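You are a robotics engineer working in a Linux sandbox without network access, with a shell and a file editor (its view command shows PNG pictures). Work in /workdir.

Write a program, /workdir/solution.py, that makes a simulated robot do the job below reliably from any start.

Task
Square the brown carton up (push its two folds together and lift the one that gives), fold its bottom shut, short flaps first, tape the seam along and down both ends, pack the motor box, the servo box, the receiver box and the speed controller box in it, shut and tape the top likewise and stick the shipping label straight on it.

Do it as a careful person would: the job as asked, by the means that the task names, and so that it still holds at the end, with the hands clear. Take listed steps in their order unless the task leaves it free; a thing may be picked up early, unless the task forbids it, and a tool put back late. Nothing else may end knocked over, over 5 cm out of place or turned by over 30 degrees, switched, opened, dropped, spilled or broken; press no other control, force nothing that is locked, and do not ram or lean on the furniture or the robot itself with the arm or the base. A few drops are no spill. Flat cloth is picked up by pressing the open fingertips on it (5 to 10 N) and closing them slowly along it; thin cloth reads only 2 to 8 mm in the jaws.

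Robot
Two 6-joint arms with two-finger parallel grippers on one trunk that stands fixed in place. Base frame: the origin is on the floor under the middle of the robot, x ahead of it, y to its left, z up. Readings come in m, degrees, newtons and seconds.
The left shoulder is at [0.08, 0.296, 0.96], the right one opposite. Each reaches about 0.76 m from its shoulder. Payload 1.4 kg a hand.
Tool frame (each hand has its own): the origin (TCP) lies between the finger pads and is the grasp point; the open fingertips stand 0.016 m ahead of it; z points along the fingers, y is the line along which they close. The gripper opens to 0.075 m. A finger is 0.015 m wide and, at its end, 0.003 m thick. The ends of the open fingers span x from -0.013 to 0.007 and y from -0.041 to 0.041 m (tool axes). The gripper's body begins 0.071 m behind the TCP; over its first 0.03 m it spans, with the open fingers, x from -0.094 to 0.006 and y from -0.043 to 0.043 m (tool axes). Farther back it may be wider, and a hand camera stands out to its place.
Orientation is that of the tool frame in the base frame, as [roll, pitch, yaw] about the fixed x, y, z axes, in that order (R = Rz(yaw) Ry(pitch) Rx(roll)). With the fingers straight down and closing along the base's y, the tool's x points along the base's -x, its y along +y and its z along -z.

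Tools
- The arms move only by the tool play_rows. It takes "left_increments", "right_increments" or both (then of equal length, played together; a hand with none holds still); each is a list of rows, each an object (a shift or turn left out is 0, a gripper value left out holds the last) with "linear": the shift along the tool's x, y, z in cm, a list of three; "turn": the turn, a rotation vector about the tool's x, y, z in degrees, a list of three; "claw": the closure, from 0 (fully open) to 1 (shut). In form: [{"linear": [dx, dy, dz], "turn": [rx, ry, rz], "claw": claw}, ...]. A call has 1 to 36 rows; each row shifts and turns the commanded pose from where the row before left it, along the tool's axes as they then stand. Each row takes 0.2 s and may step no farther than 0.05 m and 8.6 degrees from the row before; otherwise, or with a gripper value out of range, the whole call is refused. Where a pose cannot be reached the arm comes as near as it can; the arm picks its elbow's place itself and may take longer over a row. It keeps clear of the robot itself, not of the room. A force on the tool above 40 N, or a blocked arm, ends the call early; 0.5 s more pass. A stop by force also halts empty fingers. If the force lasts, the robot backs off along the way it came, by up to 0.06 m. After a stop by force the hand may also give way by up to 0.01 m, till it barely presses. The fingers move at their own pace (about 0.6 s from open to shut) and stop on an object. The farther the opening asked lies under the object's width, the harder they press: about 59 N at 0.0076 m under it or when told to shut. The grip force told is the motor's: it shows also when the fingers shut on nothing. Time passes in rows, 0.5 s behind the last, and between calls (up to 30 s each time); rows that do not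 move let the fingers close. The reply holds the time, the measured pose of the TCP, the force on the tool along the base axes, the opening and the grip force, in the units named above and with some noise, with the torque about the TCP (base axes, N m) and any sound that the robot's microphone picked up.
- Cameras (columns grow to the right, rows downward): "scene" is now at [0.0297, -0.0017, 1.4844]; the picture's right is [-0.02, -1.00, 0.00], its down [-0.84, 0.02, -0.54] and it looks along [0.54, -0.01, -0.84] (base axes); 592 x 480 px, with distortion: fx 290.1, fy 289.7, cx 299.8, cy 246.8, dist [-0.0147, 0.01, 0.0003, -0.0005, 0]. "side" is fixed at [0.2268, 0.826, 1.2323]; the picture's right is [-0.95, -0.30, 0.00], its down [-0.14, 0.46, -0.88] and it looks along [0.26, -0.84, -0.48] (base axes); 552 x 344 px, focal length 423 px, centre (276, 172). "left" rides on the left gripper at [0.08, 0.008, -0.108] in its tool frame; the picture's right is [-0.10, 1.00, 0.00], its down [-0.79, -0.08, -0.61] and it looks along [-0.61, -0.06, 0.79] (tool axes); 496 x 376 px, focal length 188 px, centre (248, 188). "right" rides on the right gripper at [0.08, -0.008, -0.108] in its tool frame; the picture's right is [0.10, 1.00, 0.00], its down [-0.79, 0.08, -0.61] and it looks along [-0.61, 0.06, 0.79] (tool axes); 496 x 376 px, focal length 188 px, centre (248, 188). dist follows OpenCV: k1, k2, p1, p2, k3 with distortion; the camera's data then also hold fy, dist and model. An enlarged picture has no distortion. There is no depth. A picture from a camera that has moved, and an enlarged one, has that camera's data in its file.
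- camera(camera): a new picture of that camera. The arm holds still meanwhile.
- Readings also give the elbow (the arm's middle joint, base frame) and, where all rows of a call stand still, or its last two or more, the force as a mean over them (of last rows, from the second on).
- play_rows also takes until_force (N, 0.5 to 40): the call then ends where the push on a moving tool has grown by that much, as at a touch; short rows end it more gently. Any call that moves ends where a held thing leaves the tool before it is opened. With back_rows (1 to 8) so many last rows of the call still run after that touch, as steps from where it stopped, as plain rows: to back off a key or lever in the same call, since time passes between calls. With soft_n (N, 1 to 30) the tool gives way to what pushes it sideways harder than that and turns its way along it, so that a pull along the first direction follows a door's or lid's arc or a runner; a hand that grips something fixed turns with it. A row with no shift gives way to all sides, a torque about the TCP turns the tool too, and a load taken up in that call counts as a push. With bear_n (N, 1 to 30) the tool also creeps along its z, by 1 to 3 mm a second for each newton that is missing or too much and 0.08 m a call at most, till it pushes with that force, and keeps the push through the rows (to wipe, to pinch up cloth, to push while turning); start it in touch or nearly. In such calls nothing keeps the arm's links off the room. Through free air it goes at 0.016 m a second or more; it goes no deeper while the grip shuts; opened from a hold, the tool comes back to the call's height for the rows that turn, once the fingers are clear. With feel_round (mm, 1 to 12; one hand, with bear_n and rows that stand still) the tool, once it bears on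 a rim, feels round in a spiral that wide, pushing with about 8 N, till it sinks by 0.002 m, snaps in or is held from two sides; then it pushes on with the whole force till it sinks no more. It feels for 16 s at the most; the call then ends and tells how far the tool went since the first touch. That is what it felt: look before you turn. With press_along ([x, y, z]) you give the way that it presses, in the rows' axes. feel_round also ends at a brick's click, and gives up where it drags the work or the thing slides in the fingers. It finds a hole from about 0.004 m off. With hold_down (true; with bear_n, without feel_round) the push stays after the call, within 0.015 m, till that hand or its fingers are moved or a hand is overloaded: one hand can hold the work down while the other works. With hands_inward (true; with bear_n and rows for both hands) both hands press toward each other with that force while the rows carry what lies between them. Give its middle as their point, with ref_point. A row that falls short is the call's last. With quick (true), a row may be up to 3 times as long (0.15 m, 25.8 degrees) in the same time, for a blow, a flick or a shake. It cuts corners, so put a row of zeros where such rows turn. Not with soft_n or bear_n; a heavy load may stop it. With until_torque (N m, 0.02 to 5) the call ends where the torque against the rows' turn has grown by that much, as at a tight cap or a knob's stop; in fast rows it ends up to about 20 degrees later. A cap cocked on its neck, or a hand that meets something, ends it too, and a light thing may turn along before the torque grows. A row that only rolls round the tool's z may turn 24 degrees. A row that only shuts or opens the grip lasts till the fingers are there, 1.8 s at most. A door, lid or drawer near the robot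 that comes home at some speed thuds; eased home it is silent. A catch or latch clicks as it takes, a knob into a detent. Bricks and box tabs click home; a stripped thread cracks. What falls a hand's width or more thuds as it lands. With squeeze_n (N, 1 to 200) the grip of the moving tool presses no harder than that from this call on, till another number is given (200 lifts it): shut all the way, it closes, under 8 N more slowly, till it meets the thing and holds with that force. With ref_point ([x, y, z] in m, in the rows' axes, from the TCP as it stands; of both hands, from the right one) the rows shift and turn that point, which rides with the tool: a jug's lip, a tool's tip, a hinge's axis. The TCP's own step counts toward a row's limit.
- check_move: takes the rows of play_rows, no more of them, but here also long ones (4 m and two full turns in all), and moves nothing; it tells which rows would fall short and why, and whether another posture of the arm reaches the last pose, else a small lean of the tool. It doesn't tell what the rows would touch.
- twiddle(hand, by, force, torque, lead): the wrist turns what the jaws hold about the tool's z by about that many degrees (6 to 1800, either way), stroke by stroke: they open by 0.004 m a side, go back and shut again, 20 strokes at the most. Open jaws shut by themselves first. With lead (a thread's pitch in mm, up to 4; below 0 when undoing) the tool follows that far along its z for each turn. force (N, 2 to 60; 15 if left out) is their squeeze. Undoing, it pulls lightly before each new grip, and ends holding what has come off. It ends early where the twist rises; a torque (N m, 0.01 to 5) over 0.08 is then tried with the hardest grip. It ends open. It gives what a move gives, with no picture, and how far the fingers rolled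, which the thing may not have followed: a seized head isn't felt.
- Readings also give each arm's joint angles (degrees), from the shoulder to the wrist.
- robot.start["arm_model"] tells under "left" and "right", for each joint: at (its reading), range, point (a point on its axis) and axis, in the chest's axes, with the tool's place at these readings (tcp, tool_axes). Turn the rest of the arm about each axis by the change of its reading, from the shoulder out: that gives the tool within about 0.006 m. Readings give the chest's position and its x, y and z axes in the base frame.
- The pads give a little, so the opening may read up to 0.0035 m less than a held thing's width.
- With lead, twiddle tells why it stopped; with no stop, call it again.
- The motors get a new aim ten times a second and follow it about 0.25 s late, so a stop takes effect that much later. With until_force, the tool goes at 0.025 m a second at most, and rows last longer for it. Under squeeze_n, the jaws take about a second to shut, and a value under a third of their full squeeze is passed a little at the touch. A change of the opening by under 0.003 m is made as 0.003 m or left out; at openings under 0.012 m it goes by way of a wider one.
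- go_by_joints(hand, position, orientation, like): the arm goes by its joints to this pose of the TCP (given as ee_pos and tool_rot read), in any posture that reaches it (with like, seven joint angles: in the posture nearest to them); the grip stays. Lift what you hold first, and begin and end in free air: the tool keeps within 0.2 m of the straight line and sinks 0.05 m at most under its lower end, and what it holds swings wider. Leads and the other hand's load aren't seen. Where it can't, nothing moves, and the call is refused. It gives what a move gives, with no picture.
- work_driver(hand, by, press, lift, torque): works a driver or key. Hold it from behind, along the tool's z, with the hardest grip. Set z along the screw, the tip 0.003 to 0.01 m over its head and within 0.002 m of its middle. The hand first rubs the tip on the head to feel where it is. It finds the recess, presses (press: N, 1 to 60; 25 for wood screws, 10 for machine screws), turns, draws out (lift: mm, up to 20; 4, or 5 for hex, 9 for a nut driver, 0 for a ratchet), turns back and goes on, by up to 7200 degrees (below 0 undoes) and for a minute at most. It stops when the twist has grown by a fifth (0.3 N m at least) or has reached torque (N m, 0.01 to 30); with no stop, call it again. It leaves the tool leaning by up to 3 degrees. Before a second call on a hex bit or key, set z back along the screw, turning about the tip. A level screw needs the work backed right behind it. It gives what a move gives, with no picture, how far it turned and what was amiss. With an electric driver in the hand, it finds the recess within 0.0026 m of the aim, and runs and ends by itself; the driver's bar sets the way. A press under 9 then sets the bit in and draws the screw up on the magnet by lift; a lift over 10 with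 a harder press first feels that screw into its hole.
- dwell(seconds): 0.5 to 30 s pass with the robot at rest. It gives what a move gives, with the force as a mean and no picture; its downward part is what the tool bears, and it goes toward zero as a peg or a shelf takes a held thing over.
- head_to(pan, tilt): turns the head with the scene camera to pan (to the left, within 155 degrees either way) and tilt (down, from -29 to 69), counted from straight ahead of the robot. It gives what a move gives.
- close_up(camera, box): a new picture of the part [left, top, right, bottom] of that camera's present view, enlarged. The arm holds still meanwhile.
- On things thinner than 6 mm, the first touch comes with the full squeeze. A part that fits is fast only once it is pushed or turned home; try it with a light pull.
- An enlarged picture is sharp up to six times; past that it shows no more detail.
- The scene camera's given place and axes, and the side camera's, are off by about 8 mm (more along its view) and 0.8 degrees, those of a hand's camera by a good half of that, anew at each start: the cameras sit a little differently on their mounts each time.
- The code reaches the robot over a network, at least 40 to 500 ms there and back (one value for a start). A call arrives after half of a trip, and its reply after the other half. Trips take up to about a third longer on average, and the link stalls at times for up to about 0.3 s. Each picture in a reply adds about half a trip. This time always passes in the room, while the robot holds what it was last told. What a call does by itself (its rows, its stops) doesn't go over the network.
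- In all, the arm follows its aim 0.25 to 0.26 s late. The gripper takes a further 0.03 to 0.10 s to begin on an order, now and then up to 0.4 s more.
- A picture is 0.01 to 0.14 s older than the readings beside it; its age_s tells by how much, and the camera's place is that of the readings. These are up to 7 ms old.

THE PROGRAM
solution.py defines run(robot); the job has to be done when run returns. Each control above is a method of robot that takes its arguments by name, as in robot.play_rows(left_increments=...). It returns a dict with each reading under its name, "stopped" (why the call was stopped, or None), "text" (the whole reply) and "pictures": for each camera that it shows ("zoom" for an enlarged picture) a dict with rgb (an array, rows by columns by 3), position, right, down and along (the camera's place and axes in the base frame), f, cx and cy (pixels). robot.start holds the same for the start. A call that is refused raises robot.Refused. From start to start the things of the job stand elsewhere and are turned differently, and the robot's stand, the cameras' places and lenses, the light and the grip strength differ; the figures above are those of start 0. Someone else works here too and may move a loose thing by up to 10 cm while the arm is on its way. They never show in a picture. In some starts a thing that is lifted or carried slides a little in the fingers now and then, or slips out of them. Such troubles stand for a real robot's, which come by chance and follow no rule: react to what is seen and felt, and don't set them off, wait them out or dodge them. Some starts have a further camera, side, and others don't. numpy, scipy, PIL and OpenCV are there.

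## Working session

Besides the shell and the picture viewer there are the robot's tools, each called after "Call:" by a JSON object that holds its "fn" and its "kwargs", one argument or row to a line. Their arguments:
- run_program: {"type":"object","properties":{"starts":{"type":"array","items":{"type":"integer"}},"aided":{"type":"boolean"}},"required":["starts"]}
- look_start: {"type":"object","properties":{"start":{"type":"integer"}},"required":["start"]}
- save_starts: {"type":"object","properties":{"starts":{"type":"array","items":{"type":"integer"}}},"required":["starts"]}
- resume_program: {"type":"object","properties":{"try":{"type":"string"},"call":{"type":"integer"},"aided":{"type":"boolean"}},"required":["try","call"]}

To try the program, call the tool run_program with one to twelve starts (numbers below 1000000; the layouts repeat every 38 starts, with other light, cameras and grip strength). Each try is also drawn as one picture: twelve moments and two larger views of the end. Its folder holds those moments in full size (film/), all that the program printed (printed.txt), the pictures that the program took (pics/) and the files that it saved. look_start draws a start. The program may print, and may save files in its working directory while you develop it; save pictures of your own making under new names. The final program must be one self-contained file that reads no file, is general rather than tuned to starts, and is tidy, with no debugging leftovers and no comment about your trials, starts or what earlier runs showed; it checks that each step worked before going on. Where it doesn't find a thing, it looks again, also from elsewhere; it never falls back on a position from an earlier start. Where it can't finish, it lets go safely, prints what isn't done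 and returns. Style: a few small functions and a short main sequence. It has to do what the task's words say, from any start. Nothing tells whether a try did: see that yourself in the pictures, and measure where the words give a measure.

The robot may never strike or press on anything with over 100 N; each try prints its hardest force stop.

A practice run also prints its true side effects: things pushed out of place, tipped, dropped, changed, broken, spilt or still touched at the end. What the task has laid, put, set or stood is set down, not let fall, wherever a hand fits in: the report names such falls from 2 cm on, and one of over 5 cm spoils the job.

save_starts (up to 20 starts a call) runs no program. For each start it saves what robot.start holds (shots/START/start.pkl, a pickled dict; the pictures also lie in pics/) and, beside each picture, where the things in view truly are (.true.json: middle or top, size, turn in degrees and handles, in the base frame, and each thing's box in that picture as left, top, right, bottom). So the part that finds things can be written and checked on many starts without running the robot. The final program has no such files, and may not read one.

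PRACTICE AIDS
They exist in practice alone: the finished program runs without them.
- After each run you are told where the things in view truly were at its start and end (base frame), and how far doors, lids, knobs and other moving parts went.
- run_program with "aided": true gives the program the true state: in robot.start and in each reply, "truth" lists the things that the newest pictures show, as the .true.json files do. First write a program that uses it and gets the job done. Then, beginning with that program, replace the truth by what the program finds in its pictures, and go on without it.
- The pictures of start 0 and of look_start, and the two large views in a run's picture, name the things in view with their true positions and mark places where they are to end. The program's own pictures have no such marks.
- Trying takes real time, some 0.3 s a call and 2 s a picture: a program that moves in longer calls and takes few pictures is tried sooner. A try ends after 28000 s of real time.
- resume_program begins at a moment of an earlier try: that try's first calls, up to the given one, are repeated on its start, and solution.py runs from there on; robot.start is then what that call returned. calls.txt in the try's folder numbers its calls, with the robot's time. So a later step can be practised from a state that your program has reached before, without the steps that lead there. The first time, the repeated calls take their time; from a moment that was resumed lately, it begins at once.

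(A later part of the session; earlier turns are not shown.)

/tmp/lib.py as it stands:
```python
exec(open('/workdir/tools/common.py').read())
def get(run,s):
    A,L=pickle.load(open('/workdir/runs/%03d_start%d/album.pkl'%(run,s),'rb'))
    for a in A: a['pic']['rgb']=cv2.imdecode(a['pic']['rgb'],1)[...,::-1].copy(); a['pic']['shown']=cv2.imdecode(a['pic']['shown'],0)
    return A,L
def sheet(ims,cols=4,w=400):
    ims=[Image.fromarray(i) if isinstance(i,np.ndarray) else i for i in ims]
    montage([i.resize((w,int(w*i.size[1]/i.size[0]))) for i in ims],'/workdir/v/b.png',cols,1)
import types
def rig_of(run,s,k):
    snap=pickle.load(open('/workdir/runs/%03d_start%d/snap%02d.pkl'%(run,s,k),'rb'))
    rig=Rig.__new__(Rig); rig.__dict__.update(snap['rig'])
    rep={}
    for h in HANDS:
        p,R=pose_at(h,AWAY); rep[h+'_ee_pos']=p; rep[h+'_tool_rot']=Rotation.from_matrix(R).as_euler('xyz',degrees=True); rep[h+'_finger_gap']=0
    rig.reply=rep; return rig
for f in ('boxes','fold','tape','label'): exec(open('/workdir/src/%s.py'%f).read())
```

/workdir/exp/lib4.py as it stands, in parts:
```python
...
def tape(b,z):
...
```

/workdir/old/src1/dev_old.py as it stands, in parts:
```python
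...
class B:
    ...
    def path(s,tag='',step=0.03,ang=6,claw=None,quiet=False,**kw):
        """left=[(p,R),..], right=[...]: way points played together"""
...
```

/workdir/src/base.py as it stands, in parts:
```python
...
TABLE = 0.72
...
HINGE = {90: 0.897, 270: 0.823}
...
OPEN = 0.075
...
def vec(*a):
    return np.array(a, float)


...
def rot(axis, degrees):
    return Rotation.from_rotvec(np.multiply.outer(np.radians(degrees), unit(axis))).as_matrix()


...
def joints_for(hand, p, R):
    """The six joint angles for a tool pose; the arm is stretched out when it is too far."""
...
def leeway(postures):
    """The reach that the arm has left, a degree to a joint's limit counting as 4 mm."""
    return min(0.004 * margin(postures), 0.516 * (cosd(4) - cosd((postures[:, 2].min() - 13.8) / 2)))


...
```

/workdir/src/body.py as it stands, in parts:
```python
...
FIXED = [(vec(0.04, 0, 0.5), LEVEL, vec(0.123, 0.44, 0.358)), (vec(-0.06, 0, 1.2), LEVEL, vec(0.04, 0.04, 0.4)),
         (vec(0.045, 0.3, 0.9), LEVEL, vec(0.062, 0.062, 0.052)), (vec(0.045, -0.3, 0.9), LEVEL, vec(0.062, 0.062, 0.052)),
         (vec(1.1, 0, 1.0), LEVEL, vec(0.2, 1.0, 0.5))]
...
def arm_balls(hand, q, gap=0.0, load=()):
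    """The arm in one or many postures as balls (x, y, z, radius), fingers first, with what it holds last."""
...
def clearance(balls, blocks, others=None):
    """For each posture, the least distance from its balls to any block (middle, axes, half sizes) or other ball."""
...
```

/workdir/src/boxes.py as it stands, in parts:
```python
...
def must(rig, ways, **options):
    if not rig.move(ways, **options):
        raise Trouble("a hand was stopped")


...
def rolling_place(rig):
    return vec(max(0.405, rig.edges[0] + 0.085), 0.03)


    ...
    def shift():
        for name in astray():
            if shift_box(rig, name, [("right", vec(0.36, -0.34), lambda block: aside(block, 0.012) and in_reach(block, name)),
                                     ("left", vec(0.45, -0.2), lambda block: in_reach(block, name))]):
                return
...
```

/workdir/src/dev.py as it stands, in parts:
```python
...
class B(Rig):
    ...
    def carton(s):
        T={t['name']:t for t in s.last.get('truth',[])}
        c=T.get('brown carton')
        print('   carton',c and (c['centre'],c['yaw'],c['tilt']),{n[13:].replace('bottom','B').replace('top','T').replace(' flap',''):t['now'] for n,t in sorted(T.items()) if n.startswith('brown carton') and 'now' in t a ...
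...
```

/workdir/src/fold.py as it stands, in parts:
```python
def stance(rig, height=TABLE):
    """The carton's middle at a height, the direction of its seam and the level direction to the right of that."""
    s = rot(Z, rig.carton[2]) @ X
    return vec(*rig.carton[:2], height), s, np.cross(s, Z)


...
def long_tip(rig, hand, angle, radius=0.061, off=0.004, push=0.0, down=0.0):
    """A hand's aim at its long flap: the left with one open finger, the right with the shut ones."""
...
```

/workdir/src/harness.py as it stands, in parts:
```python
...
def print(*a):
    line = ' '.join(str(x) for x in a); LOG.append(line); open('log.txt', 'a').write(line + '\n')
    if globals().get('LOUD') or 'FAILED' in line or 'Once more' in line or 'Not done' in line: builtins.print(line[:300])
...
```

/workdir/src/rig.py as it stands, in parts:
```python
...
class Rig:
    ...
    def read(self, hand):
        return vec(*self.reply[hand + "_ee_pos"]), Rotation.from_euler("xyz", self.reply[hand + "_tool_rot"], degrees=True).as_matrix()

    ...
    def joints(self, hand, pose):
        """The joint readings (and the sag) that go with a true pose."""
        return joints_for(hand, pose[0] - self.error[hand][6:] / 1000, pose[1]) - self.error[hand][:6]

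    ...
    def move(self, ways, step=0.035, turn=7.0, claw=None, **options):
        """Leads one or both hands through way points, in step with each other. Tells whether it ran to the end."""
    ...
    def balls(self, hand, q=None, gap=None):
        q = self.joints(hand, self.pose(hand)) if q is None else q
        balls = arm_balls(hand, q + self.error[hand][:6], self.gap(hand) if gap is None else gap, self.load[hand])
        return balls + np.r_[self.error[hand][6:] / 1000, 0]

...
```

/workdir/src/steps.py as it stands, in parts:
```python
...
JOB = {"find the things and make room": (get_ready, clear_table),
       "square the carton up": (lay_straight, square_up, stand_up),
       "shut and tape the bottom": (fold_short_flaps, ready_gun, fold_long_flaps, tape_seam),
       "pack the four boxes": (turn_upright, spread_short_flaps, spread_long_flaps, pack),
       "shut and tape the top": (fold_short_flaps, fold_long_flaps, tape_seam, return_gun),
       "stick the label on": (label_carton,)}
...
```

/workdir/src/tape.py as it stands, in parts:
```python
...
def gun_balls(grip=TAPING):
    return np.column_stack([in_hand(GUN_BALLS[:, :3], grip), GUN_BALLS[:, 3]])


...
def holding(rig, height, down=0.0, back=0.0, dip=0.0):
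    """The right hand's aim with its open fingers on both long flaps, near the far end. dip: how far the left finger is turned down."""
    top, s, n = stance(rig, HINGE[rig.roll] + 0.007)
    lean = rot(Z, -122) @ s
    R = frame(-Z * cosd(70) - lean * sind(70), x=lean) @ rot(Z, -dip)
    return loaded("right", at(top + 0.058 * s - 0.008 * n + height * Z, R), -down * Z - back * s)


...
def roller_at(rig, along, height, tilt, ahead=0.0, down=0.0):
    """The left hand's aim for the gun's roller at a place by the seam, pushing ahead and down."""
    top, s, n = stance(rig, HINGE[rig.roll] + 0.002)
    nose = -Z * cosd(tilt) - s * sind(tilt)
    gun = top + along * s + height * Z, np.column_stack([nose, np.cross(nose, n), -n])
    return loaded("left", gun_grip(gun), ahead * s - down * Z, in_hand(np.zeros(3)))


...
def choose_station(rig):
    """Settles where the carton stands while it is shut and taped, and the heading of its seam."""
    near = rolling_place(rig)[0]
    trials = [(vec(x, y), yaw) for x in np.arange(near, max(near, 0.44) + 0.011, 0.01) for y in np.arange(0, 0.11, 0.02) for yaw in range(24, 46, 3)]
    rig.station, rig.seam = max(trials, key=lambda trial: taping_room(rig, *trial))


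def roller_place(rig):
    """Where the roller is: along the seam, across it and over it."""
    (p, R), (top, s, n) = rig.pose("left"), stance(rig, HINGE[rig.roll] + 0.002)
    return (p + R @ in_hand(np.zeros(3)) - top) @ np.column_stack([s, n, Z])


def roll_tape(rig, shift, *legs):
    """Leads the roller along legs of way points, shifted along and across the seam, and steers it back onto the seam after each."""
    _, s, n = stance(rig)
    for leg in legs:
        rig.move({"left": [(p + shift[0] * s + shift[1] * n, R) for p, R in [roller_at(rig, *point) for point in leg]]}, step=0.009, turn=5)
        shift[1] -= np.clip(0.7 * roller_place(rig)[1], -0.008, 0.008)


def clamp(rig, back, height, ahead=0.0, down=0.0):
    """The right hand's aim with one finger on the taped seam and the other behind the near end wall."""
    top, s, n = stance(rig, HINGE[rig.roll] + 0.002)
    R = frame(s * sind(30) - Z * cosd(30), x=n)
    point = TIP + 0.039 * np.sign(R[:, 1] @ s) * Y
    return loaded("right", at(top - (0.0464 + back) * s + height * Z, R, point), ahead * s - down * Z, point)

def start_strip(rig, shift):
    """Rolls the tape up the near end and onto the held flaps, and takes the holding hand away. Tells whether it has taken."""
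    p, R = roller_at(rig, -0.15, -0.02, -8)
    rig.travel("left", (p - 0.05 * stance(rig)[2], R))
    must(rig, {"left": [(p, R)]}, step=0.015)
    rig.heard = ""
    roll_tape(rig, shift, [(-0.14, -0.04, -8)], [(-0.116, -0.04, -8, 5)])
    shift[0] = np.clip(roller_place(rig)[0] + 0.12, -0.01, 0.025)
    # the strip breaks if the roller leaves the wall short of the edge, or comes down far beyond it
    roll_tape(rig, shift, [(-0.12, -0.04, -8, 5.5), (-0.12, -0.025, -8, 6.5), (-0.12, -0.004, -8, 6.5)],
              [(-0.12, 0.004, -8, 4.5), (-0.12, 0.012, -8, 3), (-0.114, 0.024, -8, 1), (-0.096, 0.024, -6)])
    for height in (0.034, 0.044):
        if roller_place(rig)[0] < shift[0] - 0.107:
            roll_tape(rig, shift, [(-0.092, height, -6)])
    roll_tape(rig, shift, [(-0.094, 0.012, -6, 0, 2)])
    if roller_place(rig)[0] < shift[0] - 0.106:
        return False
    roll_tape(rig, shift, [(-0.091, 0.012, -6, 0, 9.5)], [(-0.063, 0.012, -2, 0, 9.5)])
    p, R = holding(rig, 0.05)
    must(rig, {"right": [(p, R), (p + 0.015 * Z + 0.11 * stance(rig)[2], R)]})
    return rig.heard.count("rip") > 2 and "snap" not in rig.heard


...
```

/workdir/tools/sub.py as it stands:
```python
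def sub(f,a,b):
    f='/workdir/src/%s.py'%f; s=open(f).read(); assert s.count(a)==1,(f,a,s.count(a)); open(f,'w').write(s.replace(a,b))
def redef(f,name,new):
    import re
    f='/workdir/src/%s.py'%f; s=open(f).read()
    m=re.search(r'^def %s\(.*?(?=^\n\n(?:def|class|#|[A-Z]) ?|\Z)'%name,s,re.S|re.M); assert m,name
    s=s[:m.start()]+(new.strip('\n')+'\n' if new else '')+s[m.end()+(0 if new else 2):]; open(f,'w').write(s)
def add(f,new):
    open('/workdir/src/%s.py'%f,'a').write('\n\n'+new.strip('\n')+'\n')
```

```bash
cd /workdir; grep -c "leant" runs/13[34]*/log.txt | tr '\n' ' '; echo; grep -h "leant" runs/13[34]*/log.txt | sed 's/#[0-9]*//' | sort | uniq -c | sort -k1nr | head -30; cat > /tmp/st.py <<'E'
import os; exec(open('/tmp/lib.py').read())
def terms(rig, place, yaw):
    trial, fixed, rooms = copy.copy(rig), FIXED + rig.things["feeder"] + rig.things["card"], []
    for trial.roll in HINGE:
        trial.carton = np.r_[place, yaw, 90, np.zeros(8)]
        points = (-0.15, -0.02, -8), (-0.14, -0.04, -8), (-0.118, 0.022, -8), (0.135, -0.008, 55), (0.118, -0.06, 55), (0.16, -0.06, 35)
        left = np.array([joints_for("left", *roller_at(trial, *point)) for point in points])
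        right = np.array([joints_for("right", *pose) for pose in (holding(trial, 0), holding(trial, 0.085), long_tip(trial, "right", 0, 0.07, 0.038))])
        balls, (middle, s, n) = arm_balls("left", left, 0.02, gun_balls()), stance(trial, TABLE + 0.05)
        rooms += [(clearance(balls, FIXED).min(),clearance(balls, rig.things['feeder']).min(),clearance(balls, rig.things['card']).min(), clearance(balls[:3], [], arm_balls("right", right, OPEN)[0]).min() - 0.015, 2 * leeway(left), 2 * leeway(right),
                  clearance(np.r_[middle, 0.12][None], fixed))]
    return (1000*np.min(rooms,axis=0)).round().astype(int)
rig=rig_of(134,77,8)
print('fixed feeder card arms 2left 2right carton')
for x in (0.417,0.427,0.437):
  for y in (0.02,0.04,0.06,0.08,0.1):
    print(x,y,*['| %d %s'%(yaw,terms(rig,(x,y),yaw)) for yaw in (33,36,39,42)])
E
python3 /tmp/st.py
```

```text
runs/133_start27/log.txt:0 runs/133_start33/log.txt:4 runs/133_start39/log.txt:0 runs/133_start41/log.txt:0 runs/133_start43/log.txt:0 runs/133_start50/log.txt:0 runs/133_start55/log.txt:2 runs/133_start57/log.txt:0 runs/133_start69/log.txt:1 runs/133_start70/log.txt:2 runs/133_start74/log.txt:0 runs/133_start75/log.txt:0 runs/134_start113/log.txt:0 runs/134_start76/log.txt:0 runs/134_start77/log.txt:7 runs/134_start78/log.txt:2 runs/134_start81/log.txt:0 runs/134_start83/log.txt:2 runs/134_start86/log.txt:0 runs/134_start88/log.txt:0 runs/134_start90/log.txt:0 runs/134_start92/log.txt:0 runs/134_start93/log.txt:2 runs/134_start94/log.txt:2 
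      7     tape_seam the right forearm leant on something, up to 7 N
      5     tape_seam the right forearm leant on something, up to 5 N
      5     tape_seam the right forearm leant on something, up to 6 N
      4     tape_seam the right forearm leant on something, up to 4 N
      2     tape_seam the right forearm leant on something, up to 8 N
      1     tape_seam the right forearm leant on something, up to 9 N
fixed feeder card arms 2left 2right carton
0.417 0.02 | 33 [ 19  99 182  31  39 118 134] | 36 [ 26  97 191  22  71  88 134] | 39 [ 33  96 200  11 104  57 134] | 42 [ 42  95 211   1 137  19 134]
0.417 0.04 | 33 [ 19  93 183  38  34 118 134] | 36 [ 26  92 192  28  66  87 134] | 39 [ 33  91 201  17  98  56 134] | 42 [ 42  91 212   6 130  25 134]
0.417 0.06 | 33 [ 19  85 184  44  27 115 134] | 36 [ 26  90 193  35  58  85 134] | 39 [ 33  90 202  23  90  54 134] | 42 [ 42  90 213  11 121  23 134]
0.417 0.08 | 33 [ 19  81 185  49  18 111 134] | 36 [ 26  88 194  40  49  80 134] | 39 [ 33  90 204  29  80  49 134] | 42 [ 42  91 215  18 111  18 134]
0.417 0.1 | 33 [ 19  80 186  54   6 104 134] | 36 [ 26  89 196  46  37  74 134] | 39 [ 33  85 207  36  68  43 134] | 42 [ 42  81 220  24  99  12 134]
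0.427 0.02 | 33 [ 28  98 173  29  20 100 144] | 36 [ 35  96 182  19  52  70 144] | 39 [ 43  95 192   8  85  39 144] | 42 [ 51  94 202  -3 118 -24 144]
0.427 0.04 | 33 [ 28  88 174  36  15 100 144] | 36 [ 35  92 183  25  47  69 144] | 39 [ 43  91 193  14  79  38 144] | 42 [ 51  91 203   2 111  -2 144]
0.427 0.06 | 33 [ 28  80 175  42   8  97 144] | 36 [ 35  85 184  32  39  66 144] | 39 [ 43  90 194  20  71  35 144] | 42 [ 51  90 204   8 103   4 144]
0.427 0.08 | 33 [ 28  75 176  47 -16  93 144] | 36 [ 35  82 185  38  30  62 144] | 39 [ 43  90 196  27  61  31 144] | 42 [ 51  90 207  15  93  -5 144]
0.427 0.1 | 33 [ 28  74 177  53 -66  87 144] | 36 [ 35  82 188  43  19  56 144] | 39 [ 43  82 199  33  50  25 144] | 42 [ 51  77 212  22  81 -66 144]
0.437 0.02 | 33 [ 38  95 165  27   1  82 154] | 36 [ 45  95 174  16  33  51 154] | 39 [ 52  94 183   4  66  21 154] | 42 [ 59  93 194  -7  99 -92 154]
0.437 0.04 | 33 [ 38  83 166  34 -66  82 154] | 36 [ 45  86 175  22  28  51 154] | 39 [ 52  91 184  10  60  20 154] | 42 [ 59  90 194  -1  93 -66 154]
0.437 0.06 | 33 [ 38  75 167  40 -66  79 154] | 36 [ 45  79 176  29  21  48 154] | 39 [ 52  85 185  17  52  17 154] | 42 [ 59  90 196   5  84 -66 154]
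0.437 0.08 | 33 [ 38  70 168  46 -66  75 154] | 36 [ 45  75 177  36  12  44 154] | 39 [ 52  83 187  24  43  13 154] | 42 [ 59  90 199  12  74 -66 154]
0.437 0.1 | 33 [ 38  69 169  51 -66  69 148] | 36 [ 45  76 179  41   1  38 148] | 39 [ 52  78 191  31  32   7 148] | 42 [ 59  74 203  20  63 -66 148]
```

```bash
cd /workdir; for d in runs/134_*; do echo $d $(grep -c "handle" $d/log.txt) $(grep "bare\|label at" $d/log.txt | cut -c4-60 | tr '\n' ';'); done; sed -n '/== 8/,$p' runs/134_start77/log.txt | cut -c1-150 | sed -n '70,140p' | grep -v "carton r90\|gun in hand"
```

```text
runs/134_start113 4 #672 label at 1.1 -11 -21 0.825 turn -1.0;#674 label at 1.1 -11 -21 0.825 turn -1.0;
runs/134_start76 4 #745 label at 0.7 -6 -25 0.826 turn -1.0;#747 label at 0.7 -6 -25 0.826 turn -1.0;
runs/134_start77 7 #361 bare 11 of 15;#364 bare 11 of 15;#413 bare 5 of 15;#416 bare 3 of 15;#470 bare 11 of 15;#473 bare 11 of 15;#518 bare 11 of 15;#536 bare 11 of 15;
runs/134_start78 5 #623 bare 11 of 15;#627 bare 11 of 15;#739 label at 2.2 -8 -24 0.825 turn 3.0;#741 label at 2.1 -8 -24 0.825 turn 3.0;
runs/134_start81 4 #733 label at 0.2 -8 -25 0.825 turn 1.0;#735 label at 0.3 -8 -25 0.825 turn 1.0;
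runs/134_start83 4 #660 label at 0.3 -12 -20 0.825 turn -1.0;#662 label at 0.5 -12 -20 0.825 turn -1.0;
runs/134_start86 4 #557 bare 10 of 15;#660 label at 0.7 -10 -20 0.825 turn -1.0;#662 label at 0.7 -11 -20 0.825 turn -1.0;
runs/134_start88 4 #703 label at 0.2 -5 -23 0.825 turn 0.0;#705 label at 0.3 -5 -23 0.825 turn 0.0;
runs/134_start90 4 #631 label at 1.2 -6 -19 0.826 turn -1.0;#633 label at 1.1 -6 -19 0.826 turn -1.0;
runs/134_start92 4 #708 label at 0.3 -3 -22 0.825 turn 0.0;#710 label at 0.3 -3 -22 0.825 turn 0.0;
runs/134_start93 5 #622 bare 9 of 15;#625 bare 9 of 15;#736 label at 0.6 -15 -20 0.826 turn 0.0;#738 label at 0.7 -15 -20 0.826 turn 0.0;
runs/134_start94 4 #698 label at 0.6 -8 -24 0.826 turn 0.0;#700 label at 0.6 -8 -24 0.826 turn 0.0;
   #453 roller (-0.116, -0.04, -8, 5) at -112 -2 -42 al -9 shift 0 5 gap 22
   #454 tape_seam heard: rip
   #454 roller (-0.12, -0.004, -8, 6.5) at -100 -3 -7 al -10 shift 8 8 gap 22
   #455 roller (-0.096, 0.024, -6) at -87 3 21 al -6 shift 8 6 gap 22
   #456 roller (-0.094, 0.012, -6, 0, 2) at -84 7 13 al -6 shift 8 0 gap 22
   #457 roller (-0.091, 0.012, -6, 0, 9.5) at -83 0 10 al -6 shift 8 0 gap 22
   #458 roller (-0.063, 0.012, -2, 0, 9.5) at -62 -1 10 al -1 shift 8 1 gap 22
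   #459 tape_seam heard: snap
Once more, since the right hand cannot reach [ 0.55 -0.03  1.05].
   #470 bare 11 of 15
   #471 note tape gun [0.4535 0.4955 0.749 ] [  4.   8. -94.] -1
   #473 bare 11 of 15
   #485 note tape gun [0.4535 0.4957 0.749 ] [  4.   8. -94.] -1
   #487 handle 5 6 0 ('err', '3 -2 0', -1.5)
   #499 tape_seam the right forearm leant on something, up to 6 N
   #500 tape_seam the right forearm leant on something, up to 6 N
   #500 roller (-0.14, -0.04, -8) at -140 -7 -44 al -8 shift 0 5 gap 22
   #501 tape_seam heard: rip
   #501 roller (-0.116, -0.04, -8, 5) at -113 -2 -43 al -9 shift 0 6 gap 22
   #502 tape_seam heard: rip
   #502 roller (-0.12, -0.004, -8, 6.5) at -107 -2 -9 al -9 shift 7 7 gap 22
   #503 roller (-0.096, 0.024, -6) at -88 3 20 al -6 shift 7 5 gap 22
   #504 roller (-0.094, 0.012, -6, 0, 2) at -88 7 14 al -6 shift 7 1 gap 22
   #505 roller (-0.091, 0.012, -6, 0, 9.5) at -86 1 11 al -6 shift 7 0 gap 22
   #506 roller (-0.063, 0.012, -2, 0, 9.5) at -66 0 10 al -1 shift 7 0 gap 22
Once more, since the right hand cannot reach [ 0.55 -0.03  1.05].
   #509 tape_seam heard: snap
   #518 bare 11 of 15
   #519 note tape gun [0.4626 0.5054 0.749 ] [  8.   7. -94.] 0
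   #520 note tape gun [0.4627 0.5053 0.749 ] [  8.   7. -94.] 0
   #522 handle 0 0 0 ('err', '-4 2 0', 0.8)
   #532 note tape gun [0.4303 0.4677 0.749 ] [-34. -41.   0.] 2
   #536 bare 11 of 15
   #541 handle 6 7 0 ('err', '4 -3 0', -1.4)
   #554 tape_seam the right forearm leant on something, up to 7 N
   #555 roller (-0.14, -0.04, -8) at -140 -7 -43 al -8 shift 0 5 gap 22
   #556 roller (-0.116, -0.04, -8, 5) at -114 -3 -45 al -8 shift 0 6 gap 22
   #557 roller (-0.12, -0.004, -8, 6.5) at -112 -2 -12 al -8 shift 6 8 gap 22
   #558 roller (-0.096, 0.024, -6) at -89 4 19 al -6 shift 6 5 gap 22
   #559 roller (-0.094, 0.012, -6, 0, 2) at -87 9 13 al -6 shift 6 -1 gap 22
   #560 roller (-0.091, 0.012, -6, 0, 9.5) at -86 -1 10 al -6 shift 6 0 gap 22
   #561 roller (-0.063, 0.012, -2, 0, 9.5) at -64 -1 10 al -1 shift 6 0 gap 22
Once more, since the right hand cannot reach [ 0.55 -0.04  1.05].
FAILED in tape_seam call 574 File "solution.py", line 2116, in run | File "solution.py", line 1840, in tape_seam | File "solution.py", line 1008, in p
```

```bash
cd /workdir; cat > /tmp/fix2.py <<'E'
exec(open('/workdir/tools/sub.py').read())
sub('tape','''    p, R = holding(rig, 0.05)
    must(rig, {"right": [(p, R), (p + 0.015 * Z + 0.11 * stance(rig)[2], R)]})
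''','''    p, R = holding(rig, 0.05)
    must(rig, {"right": [(p, R), (p + 0.015 * Z + 0.12 * rot(Z, -22) @ stance(rig)[2], R)]})
''')
redef('tape','roll_tape','''def roll_tape(rig, shift, *legs):
    """Leads the roller along legs of way points, shifted along and across the seam, and steers it back onto the seam after each."""
    def aim(along, height, tilt, *push):
        # at the end of its reach, the hand holds the gun more upright
        for less in range(0, 11, 2):
            p, R = roller_at(rig, along + shift[0], height, tilt - less, *push)
            pose = p + shift[1] * stance(rig)[2], R
            if tilt < 45 or leeway(rig.joints("left", pose)[None]) > 0.004:
                break
        return pose
    for leg in legs:
        rig.move({"left": [aim(*point) for point in leg]}, step=0.009, turn=5)
        shift[1] -= np.clip(0.7 * roller_place(rig)[1], -0.008, 0.008)
''')
sub('tape','''.min() - 0.015, 2 * leeway(left)''','''.min() - 0.022, 2 * leeway(left)''')
sub('tape','''    trials = [(vec(x, y), yaw) for x in np.arange(near, max(near, 0.44) + 0.011, 0.01) for y in np.arange(0, 0.11, 0.02) for yaw in range(24, 46, 3)]
''','''    trials = [(vec(x, y), yaw) for x in np.arange(near, max(near, 0.44) + 0.001, 0.007) for y in np.arange(0, 0.11, 0.02) for yaw in range(28, 43, 2)]
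''')
sub('tape','''    near = rolling_place(rig)[0]
''','''    near = max(0.405, rig.edges[0] + 0.068)
''')
E
python3 /tmp/fix2.py; cat >> /tmp/st.py <<'E'
print()
import glob,re
seen=set()
for d in sorted(glob.glob('/workdir/runs/1[23]*_start*'))[::-1]:
    m=re.search(r'(\d+)_start(\d+)',d); run,s=int(m[1]),int(m[2])
    if s%38 in seen and s!=39 or not os.path.exists(d+'/snap02.pkl'): continue
    seen.add(s%38); rig=rig_of(run,s,2); old=rig.station,rig.seam; choose_station(rig)
    print(s,s%38,'edge %.3f'%rig.edges[0],old[0],old[1],terms(rig,*old),'->',rig.station,rig.seam,terms(rig,rig.station,rig.seam),open(d+'/log.txt').read().count('leant'))
E
sed -i '/^for x in (0.417/,/^    print(x,y/d' /tmp/st.py; python3 /tmp/st.py
```

```text
fixed feeder card arms 2left 2right carton

94 18 edge 0.204 [0.425 0.06 ] 36 [34 46 35 32 43 70 82] -> [0.419 0.08 ] 36 [28 28 44 40 45 77 64] 2
93 17 edge 0.256 [0.425 0.04 ] 36 [34 42 82 26 50 72 77] -> [0.426 0.04 ] 34 [30 47 79 33 27 91 76] 2
92 16 edge 0.256 [0.425 0.08 ] 36 [ 34 110  93  38  34  66 142] -> [0.419 0.1  ] 38 [ 33  92 104  39  54  50 136] 0
90 14 edge 0.256 [0.425 0.08 ] 36 [ 34  65  95  38  34  66 130] -> [0.419 0.1  ] 38 [ 33  58 108  39  54  50 135] 0
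88 12 edge 0.300 [0.425 0.08 ] 36 [ 34 109 134  38  34  66 142] -> [0.419 0.1  ] 38 [ 33  95 145  39  54  50 136] 0
86 10 edge 0.256 [0.425 0.08 ] 36 [34 58 93 38 34 66 83] -> [0.419 0.1  ] 38 [ 33  37 109  39  54  50  67] 0
83 7 edge 0.252 [0.425 0.04 ] 36 [34 43 60 26 50 72 56] -> [0.426 0.04 ] 34 [30 47 52 33 27 91 56] 2
81 5 edge 0.204 [0.425 0.08 ] 36 [34 58 52 38 34 66 95] -> [0.419 0.1  ] 38 [33 58 63 39 54 50 98] 0
78 2 edge 0.256 [0.425 0.04 ] 36 [ 34  44 104  26  50  72  53] -> [0.426 0.04 ] 34 [30 49 98 33 27 91 53] 2
77 1 edge 0.352 [0.437 0.04 ] 36 [ 45  86 175  22  28  51 154] -> [0.42 0.1 ] 38 [ 34  85 201  38  52  48 137] 7
76 0 edge 0.256 [0.425 0.08 ] 36 [ 34  63  85  38  34  66 142] -> [0.419 0.1  ] 38 [ 33  58  93  39  54  50 133] 0
113 37 edge 0.208 [0.425 0.08 ] 36 [34 38 41 38 34 66 54] -> [0.426 0.08 ] 36 [34 38 40 38 32 64 53] 0
74 36 edge 0.296 [0.425 0.08 ] 36 [ 34  42 105  38  34  66  97] -> [0.426 0.08 ] 36 [ 34  42 104  38  32  64  97] 0
70 32 edge 0.348 [0.433 0.06 ] 36 [ 41  81 172  30  28  55 147] -> [0.423 0.08 ] 36 [ 32  67 181  39  37  69 139] 2
69 31 edge 0.346 [0.431 0.06 ] 36 [ 39  90 171  31  32  59 148] -> [0.421 0.1  ] 38 [ 35  80 195  38  50  46 138] 1
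57 19 edge 0.300 [0.425 0.08 ] 36 [ 34  61 138  38  34  66 104] -> [0.419 0.1  ] 38 [ 33  37 154  39  54  50  91] 0
41 3 edge 0.256 [0.425 0.08 ] 36 [34 48 82 38 34 66 77] -> [0.426 0.08 ] 36 [34 48 81 38 32 64 77] 0
39 1 edge 0.372 [0.457 0.   ] 36 [ 63  98 149   3 -20  14 174] -> [0.44 0.08] 38 [ 53  78 174  27  27  18 157] 0
33 33 edge 0.352 [0.437 0.04 ] 36 [ 45 114 172  22  28  51 154] -> [0.42 0.1 ] 38 [ 34  91 192  38  52  48 137] 4
27 27 edge 0.296 [0.425 0.08 ] 36 [ 34  62 113  38  34  66 142] -> [0.419 0.1  ] 38 [ 33  58 121  39  54  50 133] 0
35 35 edge 0.300 [0.425 0.08 ] 36 [ 34  79 138  38  34  66 142] -> [0.419 0.1  ] 38 [ 33  72 149  39  54  50 136] 0
34 34 edge 0.256 [0.425 0.08 ] 36 [ 34  74  87  38  34  66 138] -> [0.419 0.1  ] 38 [ 33  63  98  39  54  50 136] 0
30 30 edge 0.300 [0.425 0.08 ] 36 [ 34  59 101  38  34  66 120] -> [0.419 0.1  ] 38 [ 33  61 116  39  54  50 128] 0
29 29 edge 0.304 [0.425 0.08 ] 36 [ 34  77 134  38  34  66 142] -> [0.419 0.1  ] 38 [ 33  70 145  39  54  50 136] 0
28 28 edge 0.256 [0.425 0.08 ] 36 [34 58 67 38 34 66 84] -> [0.419 0.1  ] 38 [33 37 85 39 54 50 68] 0
26 26 edge 0.300 [0.425 0.08 ] 36 [ 34  60 138  38  34  66 103] -> [0.419 0.1  ] 38 [ 33  36 153  39  54  50  90] 0
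25 25 edge 0.256 [0.425 0.08 ] 36 [ 34  68  97  38  34  66 142] -> [0.419 0.1  ] 38 [ 33  60 108  39  54  50 136] 0
24 24 edge 0.300 [0.425 0.08 ] 36 [ 34  71  77  38  34  66 139] -> [0.419 0.1  ] 38 [ 33  62  89  39  54  50 136] 0
23 23 edge 0.252 [0.425 0.08 ] 36 [34 73 50 38 34 66 91] -> [0.419 0.1  ] 38 [33 64 63 39 54 50 94] 0
8 8 edge 0.256 [0.425 0.08 ] 36 [34 52 78 38 34 66 68] -> [0.426 0.08 ] 36 [34 52 77 38 32 64 68] 0
4 4 edge 0.256 [0.425 0.08 ] 36 [ 34  69  64  38  34  66 135] -> [0.419 0.1  ] 38 [ 33  62  76  39  54  50 136] 0
22 22 edge 0.296 [0.425 0.08 ] 36 [ 34  53 158  38  34  66 111] -> [0.419 0.1  ] 38 [ 33  32 170  39  54  50 100] 0
21 21 edge 0.256 [0.425 0.08 ] 36 [ 34  75  71  38  34  66 129] -> [0.419 0.1  ] 38 [ 33  63  80  39  54  50 133] 0
20 20 edge 0.252 [0.425 0.08 ] 36 [ 34  43 123  38  34  66  66] -> [0.426 0.08 ] 36 [ 34  43 122  38  32  64  66] 0
9 9 edge 0.256 [0.425 0.08 ] 36 [ 34  58  97  38  34  66 101] -> [0.419 0.1  ] 38 [ 33  34 108  39  54  50  89] 0
15 15 edge 0.256 [0.425 0.08 ] 36 [ 34  58  51  38  34  66 103] -> [0.419 0.1  ] 38 [ 33  58  73  39  54  50 107] 0
13 13 edge 0.256 [0.425 0.08 ] 36 [34 44 75 38 34 66 68] -> [0.426 0.08 ] 36 [34 44 74 38 32 64 68] 0
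11 11 edge 0.256 [0.425 0.08 ] 36 [ 34  58  59  38  34  66 106] -> [0.419 0.1  ] 38 [ 33  58  70  39  54  50 106] 0
```

```bash
cd /workdir; python3 - <<'E'
exec(open('/workdir/tools/sub.py').read())
sub('tape','for y in np.arange(0, 0.11, 0.02) for yaw','for y in np.arange(0, 0.09, 0.02) for yaw')
E
for s in 78 93; do echo "--- $s"; sed -n '/== 15/,$p' runs/134_start$s/log.txt | cut -c1-130 | grep -v "gun in hand" | head -42; done; echo --- 88;  sed -n '/== 15/,$p' runs/134_start88/log.txt | cut -c1-130 | grep -v "gun in hand" | head -24
```

```text
--- 78
== 15 fold_long_flaps done: call 580, clock 1596, cpu 10
   #581 carton r270 427 36 37 92 |  s0.17 err -3 1 0 0 ?
   #584 carton r270 427 36 37 92 |  s0.17 err -3 1 0 0 ?
   #586 carton r270 427 36 37 92 | 54 57 s0.16 err -3 1 0 0 ?
   #587 carton r270 427 36 37 92 |  s0.16 err -3 1 0 0 ?
   #590 handle 3 4 0 ('err', '2 0 0', -0.2)
   #600 carton r270 430 29 34 92 |  s0.10 err -2 1 0 0 2 flaps ? 90 ? 90 89 90 90 90
   #603 roller (-0.14, -0.04, -8) at -139 -4 -42 al -8 shift 0 3 gap 22
   #604 tape_seam heard: rip
   #604 roller (-0.116, -0.04, -8, 5) at -114 -1 -42 al -9 shift 0 3 gap 22
   #605 tape_seam heard: rip
   #605 roller (-0.12, -0.004, -8, 6.5) at -102 -2 -7 al -10 shift 6 5 gap 22
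   #606 roller (-0.096, 0.024, -6) at -89 3 23 al -7 shift 6 3 gap 22
   #607 roller (-0.094, 0.012, -6, 0, 2) at -90 4 13 al -6 shift 6 0 gap 22
   #608 tape_seam heard: rip, snap
   #608 roller (-0.091, 0.012, -6, 0, 9.5) at -105 -52 -30 al -3 shift 6 8 gap 22
   #609 roller (-0.063, 0.012, -2, 0, 9.5) at -103 -50 -33 al 5 shift 6 16 gap 22
   #618 note tape gun [0.3411 0.4852 0.749 ] [  0.   1. -99.] 0
   #620 carton r270 454 44 31 92 |  s0.06 err -2 1 0 1 ?
   #621 carton r270 455 45 31 90 |  s0.06 err 0 3 0 1 ?
   #622 carton r270 454 45 31 90 |  s0.07 err -1 3 0 1 ?
   #623 bare 11 of 15
   #625 carton r270 454 44 31 90 |  s0.07 err -1 2 0 1 ?
   #626 carton r270 454 45 31 92 |  s0.07 err -2 2 0 1 ?
   #627 bare 11 of 15
   #628 carton r270 454 45 31 92 | 87 66 s0.15 err -2 2 0 1 ?
   #629 carton r270 454 45 31 92 |  s0.14 err -2 2 0 1 ?
   #638 carton r270 424 38 37 90 |  s0.15 err 0 3 0 1 ?
   #641 handle 2 4 0 ('err', '2 -1 0', 0.4)
   #651 carton r270 425 38 37 90 |  s0.09 err 1 3 0 1 0 flaps ? 90 ? 90 90 90 90 90
   #655 roller (-0.14, -0.04, -8) at -138 -2 -41 al -9 shift 0 2 gap 22
   #656 tape_seam heard: rip
   #656 roller (-0.116, -0.04, -8, 5) at -115 -1 -41 al -8 shift 0 2 gap 22
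   #657 tape_seam heard: rip
   #657 roller (-0.12, -0.004, -8, 6.5) at -113 -3 -9 al -8 shift 5 4 gap 22
   #658 roller (-0.096, 0.024, -6) at -89 4 24 al -7 shift 5 2 gap 22
   #659 tape_seam heard: rip
   #659 roller (-0.094, 0.012, -6, 0, 2) at -87 2 14 al -7 shift 5 0 gap 22
   #660 roller (-0.091, 0.012, -6, 0, 9.5) at -86 0 11 al -6 shift 5 1 gap 22
   #661 tape_seam heard: rip
   #661 roller (-0.063, 0.012, -2, 0, 9.5) at -62 -1 10 al -2 shift 5 1 gap 22
   #663 tape_seam heard: rip, rip
--- 93
== 15 fold_long_flaps done: call 580, clock 1631, cpu 10
   #581 carton r270 430 34 35 90 |  s0.16 err -1 2 0 -1 ?
   #584 carton r270 430 34 35 90 |  s0.16 err -1 2 0 -1 ?
   #586 carton r270 430 34 35 90 | 48 54 s0.16 err -1 2 0 -1 ?
   #587 carton r270 430 34 35 90 |  s0.16 err -1 2 0 -1 ?
   #590 handle -3 6 0 ('err', '2 0 0', -1.4)
   #600 carton r270 432 28 33 90 |  s0.10 err -1 1 0 0 0 flaps ? 90 ? 90 90 87 90 90
   #604 roller (-0.14, -0.04, -8) at -141 -3 -41 al -8 shift 0 2 gap 22
   #605 tape_seam heard: rip
   #605 roller (-0.116, -0.04, -8, 5) at -112 -1 -40 al -9 shift 0 3 gap 22
   #606 tape_seam heard: rip
   #606 roller (-0.12, -0.004, -8, 6.5) at -109 -2 -7 al -9 shift 8 4 gap 22
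   #607 roller (-0.096, 0.024, -6) at -87 2 23 al -6 shift 8 2 gap 22
   #608 roller (-0.094, 0.012, -6, 0, 2) at -86 5 14 al -6 shift 8 -1 gap 22
   #609 roller (-0.091, 0.012, -6, 0, 9.5) at -85 -2 11 al -6 shift 8 0 gap 22
   #610 roller (-0.063, 0.012, -2, 0, 9.5) at -63 -2 10 al -1 shift 8 2 gap 22
   #612 tape_seam heard: rip
   #615 tape_seam heard: snap
   #619 note tape gun [0.3404 0.4889 0.749 ] [ -2.   4. -97.] 1
   #621 carton r270 433 29 33 90 |  s0.12 err 0 2 0 0 ?
   #622 bare 9 of 15
   #624 carton r270 433 29 33 90 |  s0.12 err 0 2 0 0 ?
   #625 bare 9 of 15
   #626 carton r270 432 29 33 90 | 87 87 s0.16 err -1 2 0 0 ?
   #627 carton r270 433 29 33 90 |  s0.17 err 0 2 0 0 ?
   #636 carton r270 425 38 37 90 |  s0.16 err 0 1 0 0 ?
   #639 handle -2 5 0 ('err', '2 0 0', -0.9)
   #649 carton r270 426 38 37 90 |  s0.13 err 0 2 0 0 0 flaps 90 ? ? 90 90 90 90 90
   #650 tape_seam the right forearm leant on something, up to 5 N
   #653 roller (-0.14, -0.04, -8) at -142 -3 -40 al -8 shift 0 2 gap 22
   #654 tape_seam heard: rip
   #654 roller (-0.116, -0.04, -8, 5) at -113 0 -41 al -9 shift 0 2 gap 22
   #655 tape_seam heard: rip
   #655 roller (-0.12, -0.004, -8, 6.5) at -102 -4 -8 al -10 shift 7 5 gap 22
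   #656 roller (-0.096, 0.024, -6) at -88 5 24 al -6 shift 7 2 gap 22
   #657 tape_seam heard: rip
   #657 roller (-0.094, 0.012, -6, 0, 2) at -87 3 14 al -6 shift 7 -1 gap 22
   #658 roller (-0.091, 0.012, -6, 0, 9.5) at -87 0 11 al -6 shift 7 0 gap 22
   #659 tape_seam heard: rip
   #659 roller (-0.063, 0.012, -2, 0, 9.5) at -65 -1 11 al -1 shift 7 0 gap 22
   #661 tape_seam heard: rip, rip
   #661 roller (-0.005, 0.012, 8, 0, 9.5) at -8 -3 10 al 9 shift 7 2 gap 22
--- 88
== 15 fold_long_flaps done: call 596, clock 1570, cpu 65
   #597 carton r270 427 78 37 92 |  s0.16 err -2 -3 0 1 ?
   #599 note tape gun [0.3745 0.4557 0.749 ] [-3. -9.  0.] 0
   #600 carton r270 427 78 37 92 |  s0.15 err -2 -3 0 1 ?
   #602 carton r270 427 78 37 92 | 48 54 s0.16 err -2 -3 0 1 ?
   #603 carton r270 427 78 37 92 |  s0.16 err -2 -3 0 1 ?
   #604 note tape gun [0.3744 0.4557 0.749 ] [-3. -9.  0.] 0
   #606 handle 4 6 0 ('err', '-4 0 0', -0.9)
   #616 carton r270 429 71 34 92 |  s0.13 err -1 -3 0 1 1 flaps ? 90 ? 90 89 90 90 90
   #619 roller (-0.14, -0.04, -8) at -138 -3 -41 al -8 shift 0 2 gap 22
   #620 tape_seam heard: rip
   #620 roller (-0.116, -0.04, -8, 5) at -112 -1 -40 al -9 shift 0 3 gap 22
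   #621 tape_seam heard: rip
   #621 roller (-0.12, -0.004, -8, 6.5) at -104 -2 -7 al -9 shift 8 4 gap 22
   #622 roller (-0.096, 0.024, -6) at -85 4 25 al -7 shift 8 1 gap 22
   #623 tape_seam heard: rip
   #623 roller (-0.094, 0.012, -6, 0, 2) at -83 6 17 al -7 shift 8 -3 gap 22
   #624 roller (-0.091, 0.012, -6, 0, 9.5) at -85 2 14 al -6 shift 8 -4 gap 22
   #625 tape_seam heard: rip
   #625 roller (-0.063, 0.012, -2, 0, 9.5) at -60 0 14 al -2 shift 8 -4 gap 22
   #627 tape_seam heard: rip, rip
   #627 roller (-0.005, 0.012, 8, 0, 9.5) at -2 -1 13 al 8 shift 8 -3 gap 22
   #628 tape_seam heard: rip, rip
   #628 roller (0.055, 0.012, 25, 0, 8) at 56 -4 12 al 26 shift 8 0 gap 22
```

```bash
cd /workdir; ./build.sh "ROLLS=1"; (python3 tools/dry.py > /tmp/dry.out 2>&1 &); sed -n 62,160p src/base.py; cat src/label.py; cat > final.sh <<'E'
#!/bin/bash
cd /workdir; cat src/head.py src/base.py src/body.py src/see.py src/carton.py src/rig.py src/look.py src/boxes.py src/fold.py src/tape.py src/label.py src/steps.py > ${1:-solution.py}
python3 -m py_compile ${1:-solution.py} && wc -l ${1:-solution.py}
E
chmod +x final.sh; cat build.sh; ls src; head -3 src/base.py
```

```text
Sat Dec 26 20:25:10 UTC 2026

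def sind(degrees):
    return np.sin(np.radians(degrees))


def cosd(degrees):
    return np.cos(np.radians(degrees))


def vec(*a):
    return np.array(a, float)


def unit(v):
    return np.asarray(v, float) / np.linalg.norm(v)


def rot(axis, degrees):
    return Rotation.from_rotvec(np.multiply.outer(np.radians(degrees), unit(axis))).as_matrix()


def turn_of(R):
    return Rotation.from_matrix(R).as_rotvec(degrees=True)


def heading(v):
    return np.degrees(np.arctan2(v[1], v[0]))


def wrap(a, period=360.0):
    return (a + period / 2) % period - period / 2


def frame(z, x=None, y=None):
    """Tool orientation with the fingers along z and its x (or y) axis as near as possible to the one given."""
    z = unit(z)
    if x is None:
        x = np.cross(y, z)
    x = unit(x - (x @ z) * z)
    return np.column_stack([x, np.cross(z, x), z])


def leaning(toward, tilt, roll):
    """Tool orientation with the fingers down and the wrist tilted toward a compass direction."""
    return rot(rot(Z, toward) @ Y, tilt) @ rot(Z, roll) @ DOWN


def joints_for(hand, p, R):
    """The six joint angles for a tool pose; the arm is stretched out when it is too far."""
    s = SIDE[hand]
    w = p - 0.1663 * R[:, 2] - 0.044 * R[:, 0] - vec(0.06, 0.3 * s, 0.96)
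    pan = np.degrees(np.arctan2(w[1], w[0]))
    local = rot(Z, -pan) @ R
    swing = np.degrees(np.arcsin(np.clip(local[1, 2], -1, 1)))
    pitch = np.arctan2(-local[2, 2], local[0, 2])
    rest = (rot(Y, np.degrees(pitch)) @ rot(Z, swing)).T @ local
    roll = np.degrees(np.arctan2(rest[2, 1], rest[1, 1]))
    r, h = np.hypot(w[0], w[1]) - 0.02 - 0.074 * np.cos(pitch), w[2] + 0.074 * np.sin(pitch)
    upper, fore = 0.264, np.hypot(0.245, 0.06)
    bend = np.arccos(np.clip((r * r + h * h - upper ** 2 - fore ** 2) / (2 * upper * fore), -1, 1))
    shoulder = np.degrees(np.arctan2(r, h) - np.arctan2(fore * np.sin(bend), upper + fore * np.cos(bend)))
    elbow = np.degrees(bend + np.arctan2(0.06, 0.245))
    return vec(-s * pan, shoulder, elbow, np.degrees(pitch) - shoulder - elbow + 90, 90 + s * swing, -s * roll)


def margin(q):
    """Degrees left to the nearest limit of a joint."""
    return min((q - JOINT_LOW).min(), (JOINT_HIGH - q).min())


def leeway(postures):
    """The reach that the arm has left, a degree to a joint's limit counting as 4 mm."""
    return min(0.004 * margin(postures), 0.516 * (cosd(4) - cosd((postures[:, 2].min() - 13.8) / 2)))


def links(hand, q):
    """Origins and axes of the upper arm, the forearm, the wrist link and the tool, for one or many postures."""
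    s, q = SIDE[hand], np.transpose(q)
    plane = rot(Z, -s * q[0])
    upper = plane @ rot(Y, q[1])
    fore = upper @ rot(Y, q[2] - 90)
    link = fore @ rot(Y, q[3])
    R = link @ rot(Z, s * (q[4] - 90)) @ rot(Y, 90) @ rot(Z, -s * q[5])
    elbow = vec(0.06, 0.3 * s, 0.96) + plane @ (0.02 * X) + upper @ (0.264 * Z)
    knuckle = elbow + fore @ vec(0.245, 0, 0.06)
    wrist = knuckle + link @ (0.074 * X)
    return (elbow, upper), (knuckle, fore), (wrist, link), (wrist + R @ vec(0.044, 0, 0.1663), R)


def pose_at(hand, q):
    return links(hand, q)[-1]


def label_grip(label, swing, bend, back=0.0, height=0.0):
    """The left hand's pose with one fingertip over and one under the label's near end, which it bends up."""
    middle, axes = label
    return at(middle + axes @ vec(-0.044 - back, 0, height), axes @ rot(Y, bend) @ rot(Z, swing) @ frame(X, y=Z))


def label_place(rig):
    top, s, n = stance(rig, HINGE[270] + 0.002)
    return top - 0.012 * s - 0.022 * n, rot(Z, rig.carton[2])


def least_bend(rig, label, swing):
    """The least bend of the label with which the hand has room at the feeder."""
    for bend in range(10, 46, 5):
        if rig.ease("left", [label_grip(label, swing, bend, *step) for step in ((-0.005, 0), (0.03, 0), (0.02, 0.09))], 0.024, ["right", "feeder"]) > 0.008:
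            return bend
    return 50


def take_label(rig):
    """Pinches the label's end where it stands out over the feeder and peels it off. Tells the fingers' swing."""
    park(rig)
    label = find(rig, "label")
    swing = min(range(-15, -41, -5), key=lambda swing: least_bend(rig, label, swing) + abs(swing + 25) / 2)
    rig.travel("left", label_grip(label, swing, least_bend(rig, label, swing), 0.02, 0.09), opening=0.024)
    near = spot_label(rig.picture("left", label[0], 0.12))
    if near is None or np.linalg.norm(near[0] - label[0]) > 0.03:
        raise Trouble("the label has been moved")
    grip = functools.partial(label_grip, note(rig, "label", near), swing, least_bend(rig, near, swing))
    must(rig, {"left": [grip(0.025, 0.03), grip(0.025)]}, step=0.02)
    rig.settle({"left": grip(0.025)})
    must(rig, {"left": [(rig.aim("left")[0] + 0.025 * near[1][:, 0], rig.aim("left")[1])]}, step=0.01)
    rig.grip("left", 0)
    must(rig, {"left": [grip(0, 0.01), grip(0.01, 0.03), grip(0.02, 0.09)]}, step=0.008)
    rig.load["left"] = np.array([(*(TIP + rot(Y, swing) @ vec(side, -0.15 * far, far)), 0.02) for side in (-0.025, 0.025) for far in (0.03, 0.06, 0.09)])
    return swing


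def rubbing(rig, along, across, height=0.0, force=0.0):
    """The right hand's aim with its shut fingertips at a place on the label."""
    (middle, axes), lean = label_place(rig), rot(Z, rig.carton[2] - 118) @ X
    return loaded("right", at(middle + axes @ vec(along, across, 0.003 + height), frame(-Z * cosd(42) - lean * sind(42), x=lean)), -force * Z)


def steadying(rig, height, force=0.0):
    """The left hand's aim with its shut fingertips on the carton, beyond the label."""
    top, s, n = stance(rig, HINGE[270] + 0.005)
    return loaded("left", at(top + 0.088 * s - 0.045 * n + height * Z, leaning(rig.carton[2] + 90, 40, rig.carton[2] - 90)), -force * Z)


def stick_label(rig):
    """Lays the label down, far end first, presses that end on, lets go of the other and rubs it all down."""
    swing = take_label(rig)

    def grip(back, height):
        return label_grip(label_place(rig), swing, 33, back, height)
    for _ in range(3):
        rig.travel("left", grip(-0.025, 0.09))
        if follow_carton(rig, 0.11) < 0.012:
            break
    rig.settle({"left": grip(-0.025, 0.09)})
    must(rig, {"left": [grip(-0.025, 0.065), grip(-0.015, 0.045), grip(-0.006, 0.025), grip(0, 0.007)]}, step=0.008)
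    rig.load["left"] = ()
    rig.travel("right", rubbing(rig, 0.035, 0, 0.04), opening=0)
    must(rig, {"right": [rubbing(rig, 0.035, 0, 0.005), rubbing(rig, 0.035, 0, 0, 6)]}, step=0.01)
    rig.grip("left", 0.012)
    must(rig, {"left": [grip(0.026, 0.01), grip(0.03, 0.07)]}, step=0.008)
    rig.travel("left", steadying(rig, 0.04), opening=0)
    must(rig, {"left": [steadying(rig, 0.005), steadying(rig, 0, 14)]}, step=0.01)
    strokes = (-0.046, 0), (-0.046, 0.024), (0.046, 0.024), (0.046, -0.024), (-0.046, -0.024)
    must(rig, {"right": [rubbing(rig, *spot, 0, 6) for spot in strokes] + [rubbing(rig, *strokes[-1], 0.05)]}, step=0.012)
    must(rig, {"left": [steadying(rig, 0.05)]}, step=0.012)


def label_skew(rig):
    """By how many degrees the label on the carton is turned against the seam, or None if there is none."""
    find_carton(rig)
    top = stance(rig, HINGE[270] + 0.002)[0]
    label = spot_label(rig.picture("scene", top, 0.16), top[2])
    if label is not None and np.linalg.norm(label[0] - top) < 0.07:
        return abs(wrap(heading(label[1][:, 0]) - rig.carton[2], 90))


def label_carton(rig):
    move_carton(rig, rig.station, rig.seam, 0.025, 8)
    persist(rig, lambda: label_skew(rig) is not None, lambda: stick_label(rig), "the label is not on the carton", 3)
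    if (label_skew(rig) or 0) > 8:
        raise Trouble("the label has stuck askew")
#!/bin/sh
# build.sh [python line for the harness]
cd /workdir; cat src/base.py src/body.py src/see.py src/carton.py src/rig.py src/look.py src/boxes.py src/fold.py src/tape.py src/label.py src/steps.py src/harness.py > solution.py; echo "$1" >> solution.py; python3 -m py_compile solution.py; date
base.py
body.py
boxes.py
carton.py
dev.py
dev_old.py
fold.py
harness.py
label.py
look.py
rig.py
see.py
steps.py
tape.py
vision0.py
import copy
import functools
import itertools
```

```bash
cd /workdir; cat > src/head.py <<'E'
"""Squares a flat carton up, shuts and tapes its bottom, packs four boxes, shuts and tapes its top and labels it.

The parts, in their order: measures and geometry, room for the arms, finding things in pictures, the calibrated robot,
looking and calibrating, boxes, folding, taping and packing, the label, and the main sequence (JOB and run).
"""
E
./final.sh /tmp/final.py; python3 - <<'E'
import ast,re,collections
src=open('/tmp/final.py').read(); t=ast.parse(src)
names=collections.Counter(n.id for n in ast.walk(t) if isinstance(n,ast.Name) and isinstance(n.ctx,ast.Load))+collections.Counter(n.attr for n in ast.walk(t) if isinstance(n,ast.Attribute))
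for n in ast.walk(t):
    if isinstance(n,(ast.FunctionDef,ast.ClassDef)) and not names[n.name]: print('unused def',n.name)
    if isinstance(n,(ast.Import,ast.ImportFrom)):
        for a in n.names:
            if not names[a.asname or a.name]: print('unused import',a.name)
for n in t.body:
    if isinstance(n,ast.Assign):
        for x in ast.walk(n.targets[0]):
            if isinstance(x,ast.Name) and not names[x.id]: print('unused const',x.id)
for f in ast.walk(t):
    if isinstance(f,ast.FunctionDef):
        st={n.id for n in ast.walk(f) if isinstance(n,ast.Name) and isinstance(n.ctx,ast.Store)}|{a.arg for a in f.args.args}
        ld={n.id for n in ast.walk(f) if isinstance(n,ast.Name) and isinstance(n.ctx,ast.Load)}
        u=st-ld-{'_','self'}
        if u: print('unused local',f.name,u)
d=collections.Counter(n.name for n in t.body if isinstance(n,ast.FunctionDef)); print([k for k,v in d.items() if v>1])
print(max(map(len,src.split('\n'))), sum(len(l)>150 for l in src.split('\n')))
for i,l in enumerate(src.split('\n')):
    if '#' in l: print(i,l.strip()[:160])
E
```

```text
2043 /tmp/final.py
unused import Slerp
unused def __init__
unused def __init__
unused local tip_over {'s'}
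unused local taping_room {'s', 'n'}
[]
193 23
23 # name: half sizes, and colours as hue, its spread, least saturation and least brightness (orange turns yellow in glare)
28 # where each box goes in the carton (across and along), and how far from its middle it is held
33 # the height of the upper long flaps' hinges, bottom up (roll 90) and upright (270)
35 # the contrast under which an edge counts less, and what an edge costs that the picture does not show
37 # the tape gun, in axes at its roller: x from the handle to the roller, y toward the roll
43 # the squeeze for the card boxes, which a full one would crush
54 # a usual working posture, and how far the tool then lies from its reading, in millimetres
56 # postures: out of the head camera's way, and those in which the fingertips stand out against the table
452 # a slanting view tells little of the distance
814 # what seems to lie behind the instruction card or in the label's feeder is only print
834 # a lying carton is fitted by its upper wall, which is best seen, so that this stays in place as the shear is tried
1044 # the robot keeps a margin of its own round its body
1282 # the fold gives only to a fingertip that meets it between its two layers
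1338 # till its bottom is taped, the carton shears under a firm pinch
1381 # the edge may have stayed behind, so the arc runs out wide
1570 # the grip for taping, with the hand's camera toward the roll
1713 # at the end of its reach, the hand holds the gun more upright
1741 # the strip breaks if the roller leaves the wall short of the edge, or comes down far beyond it
```

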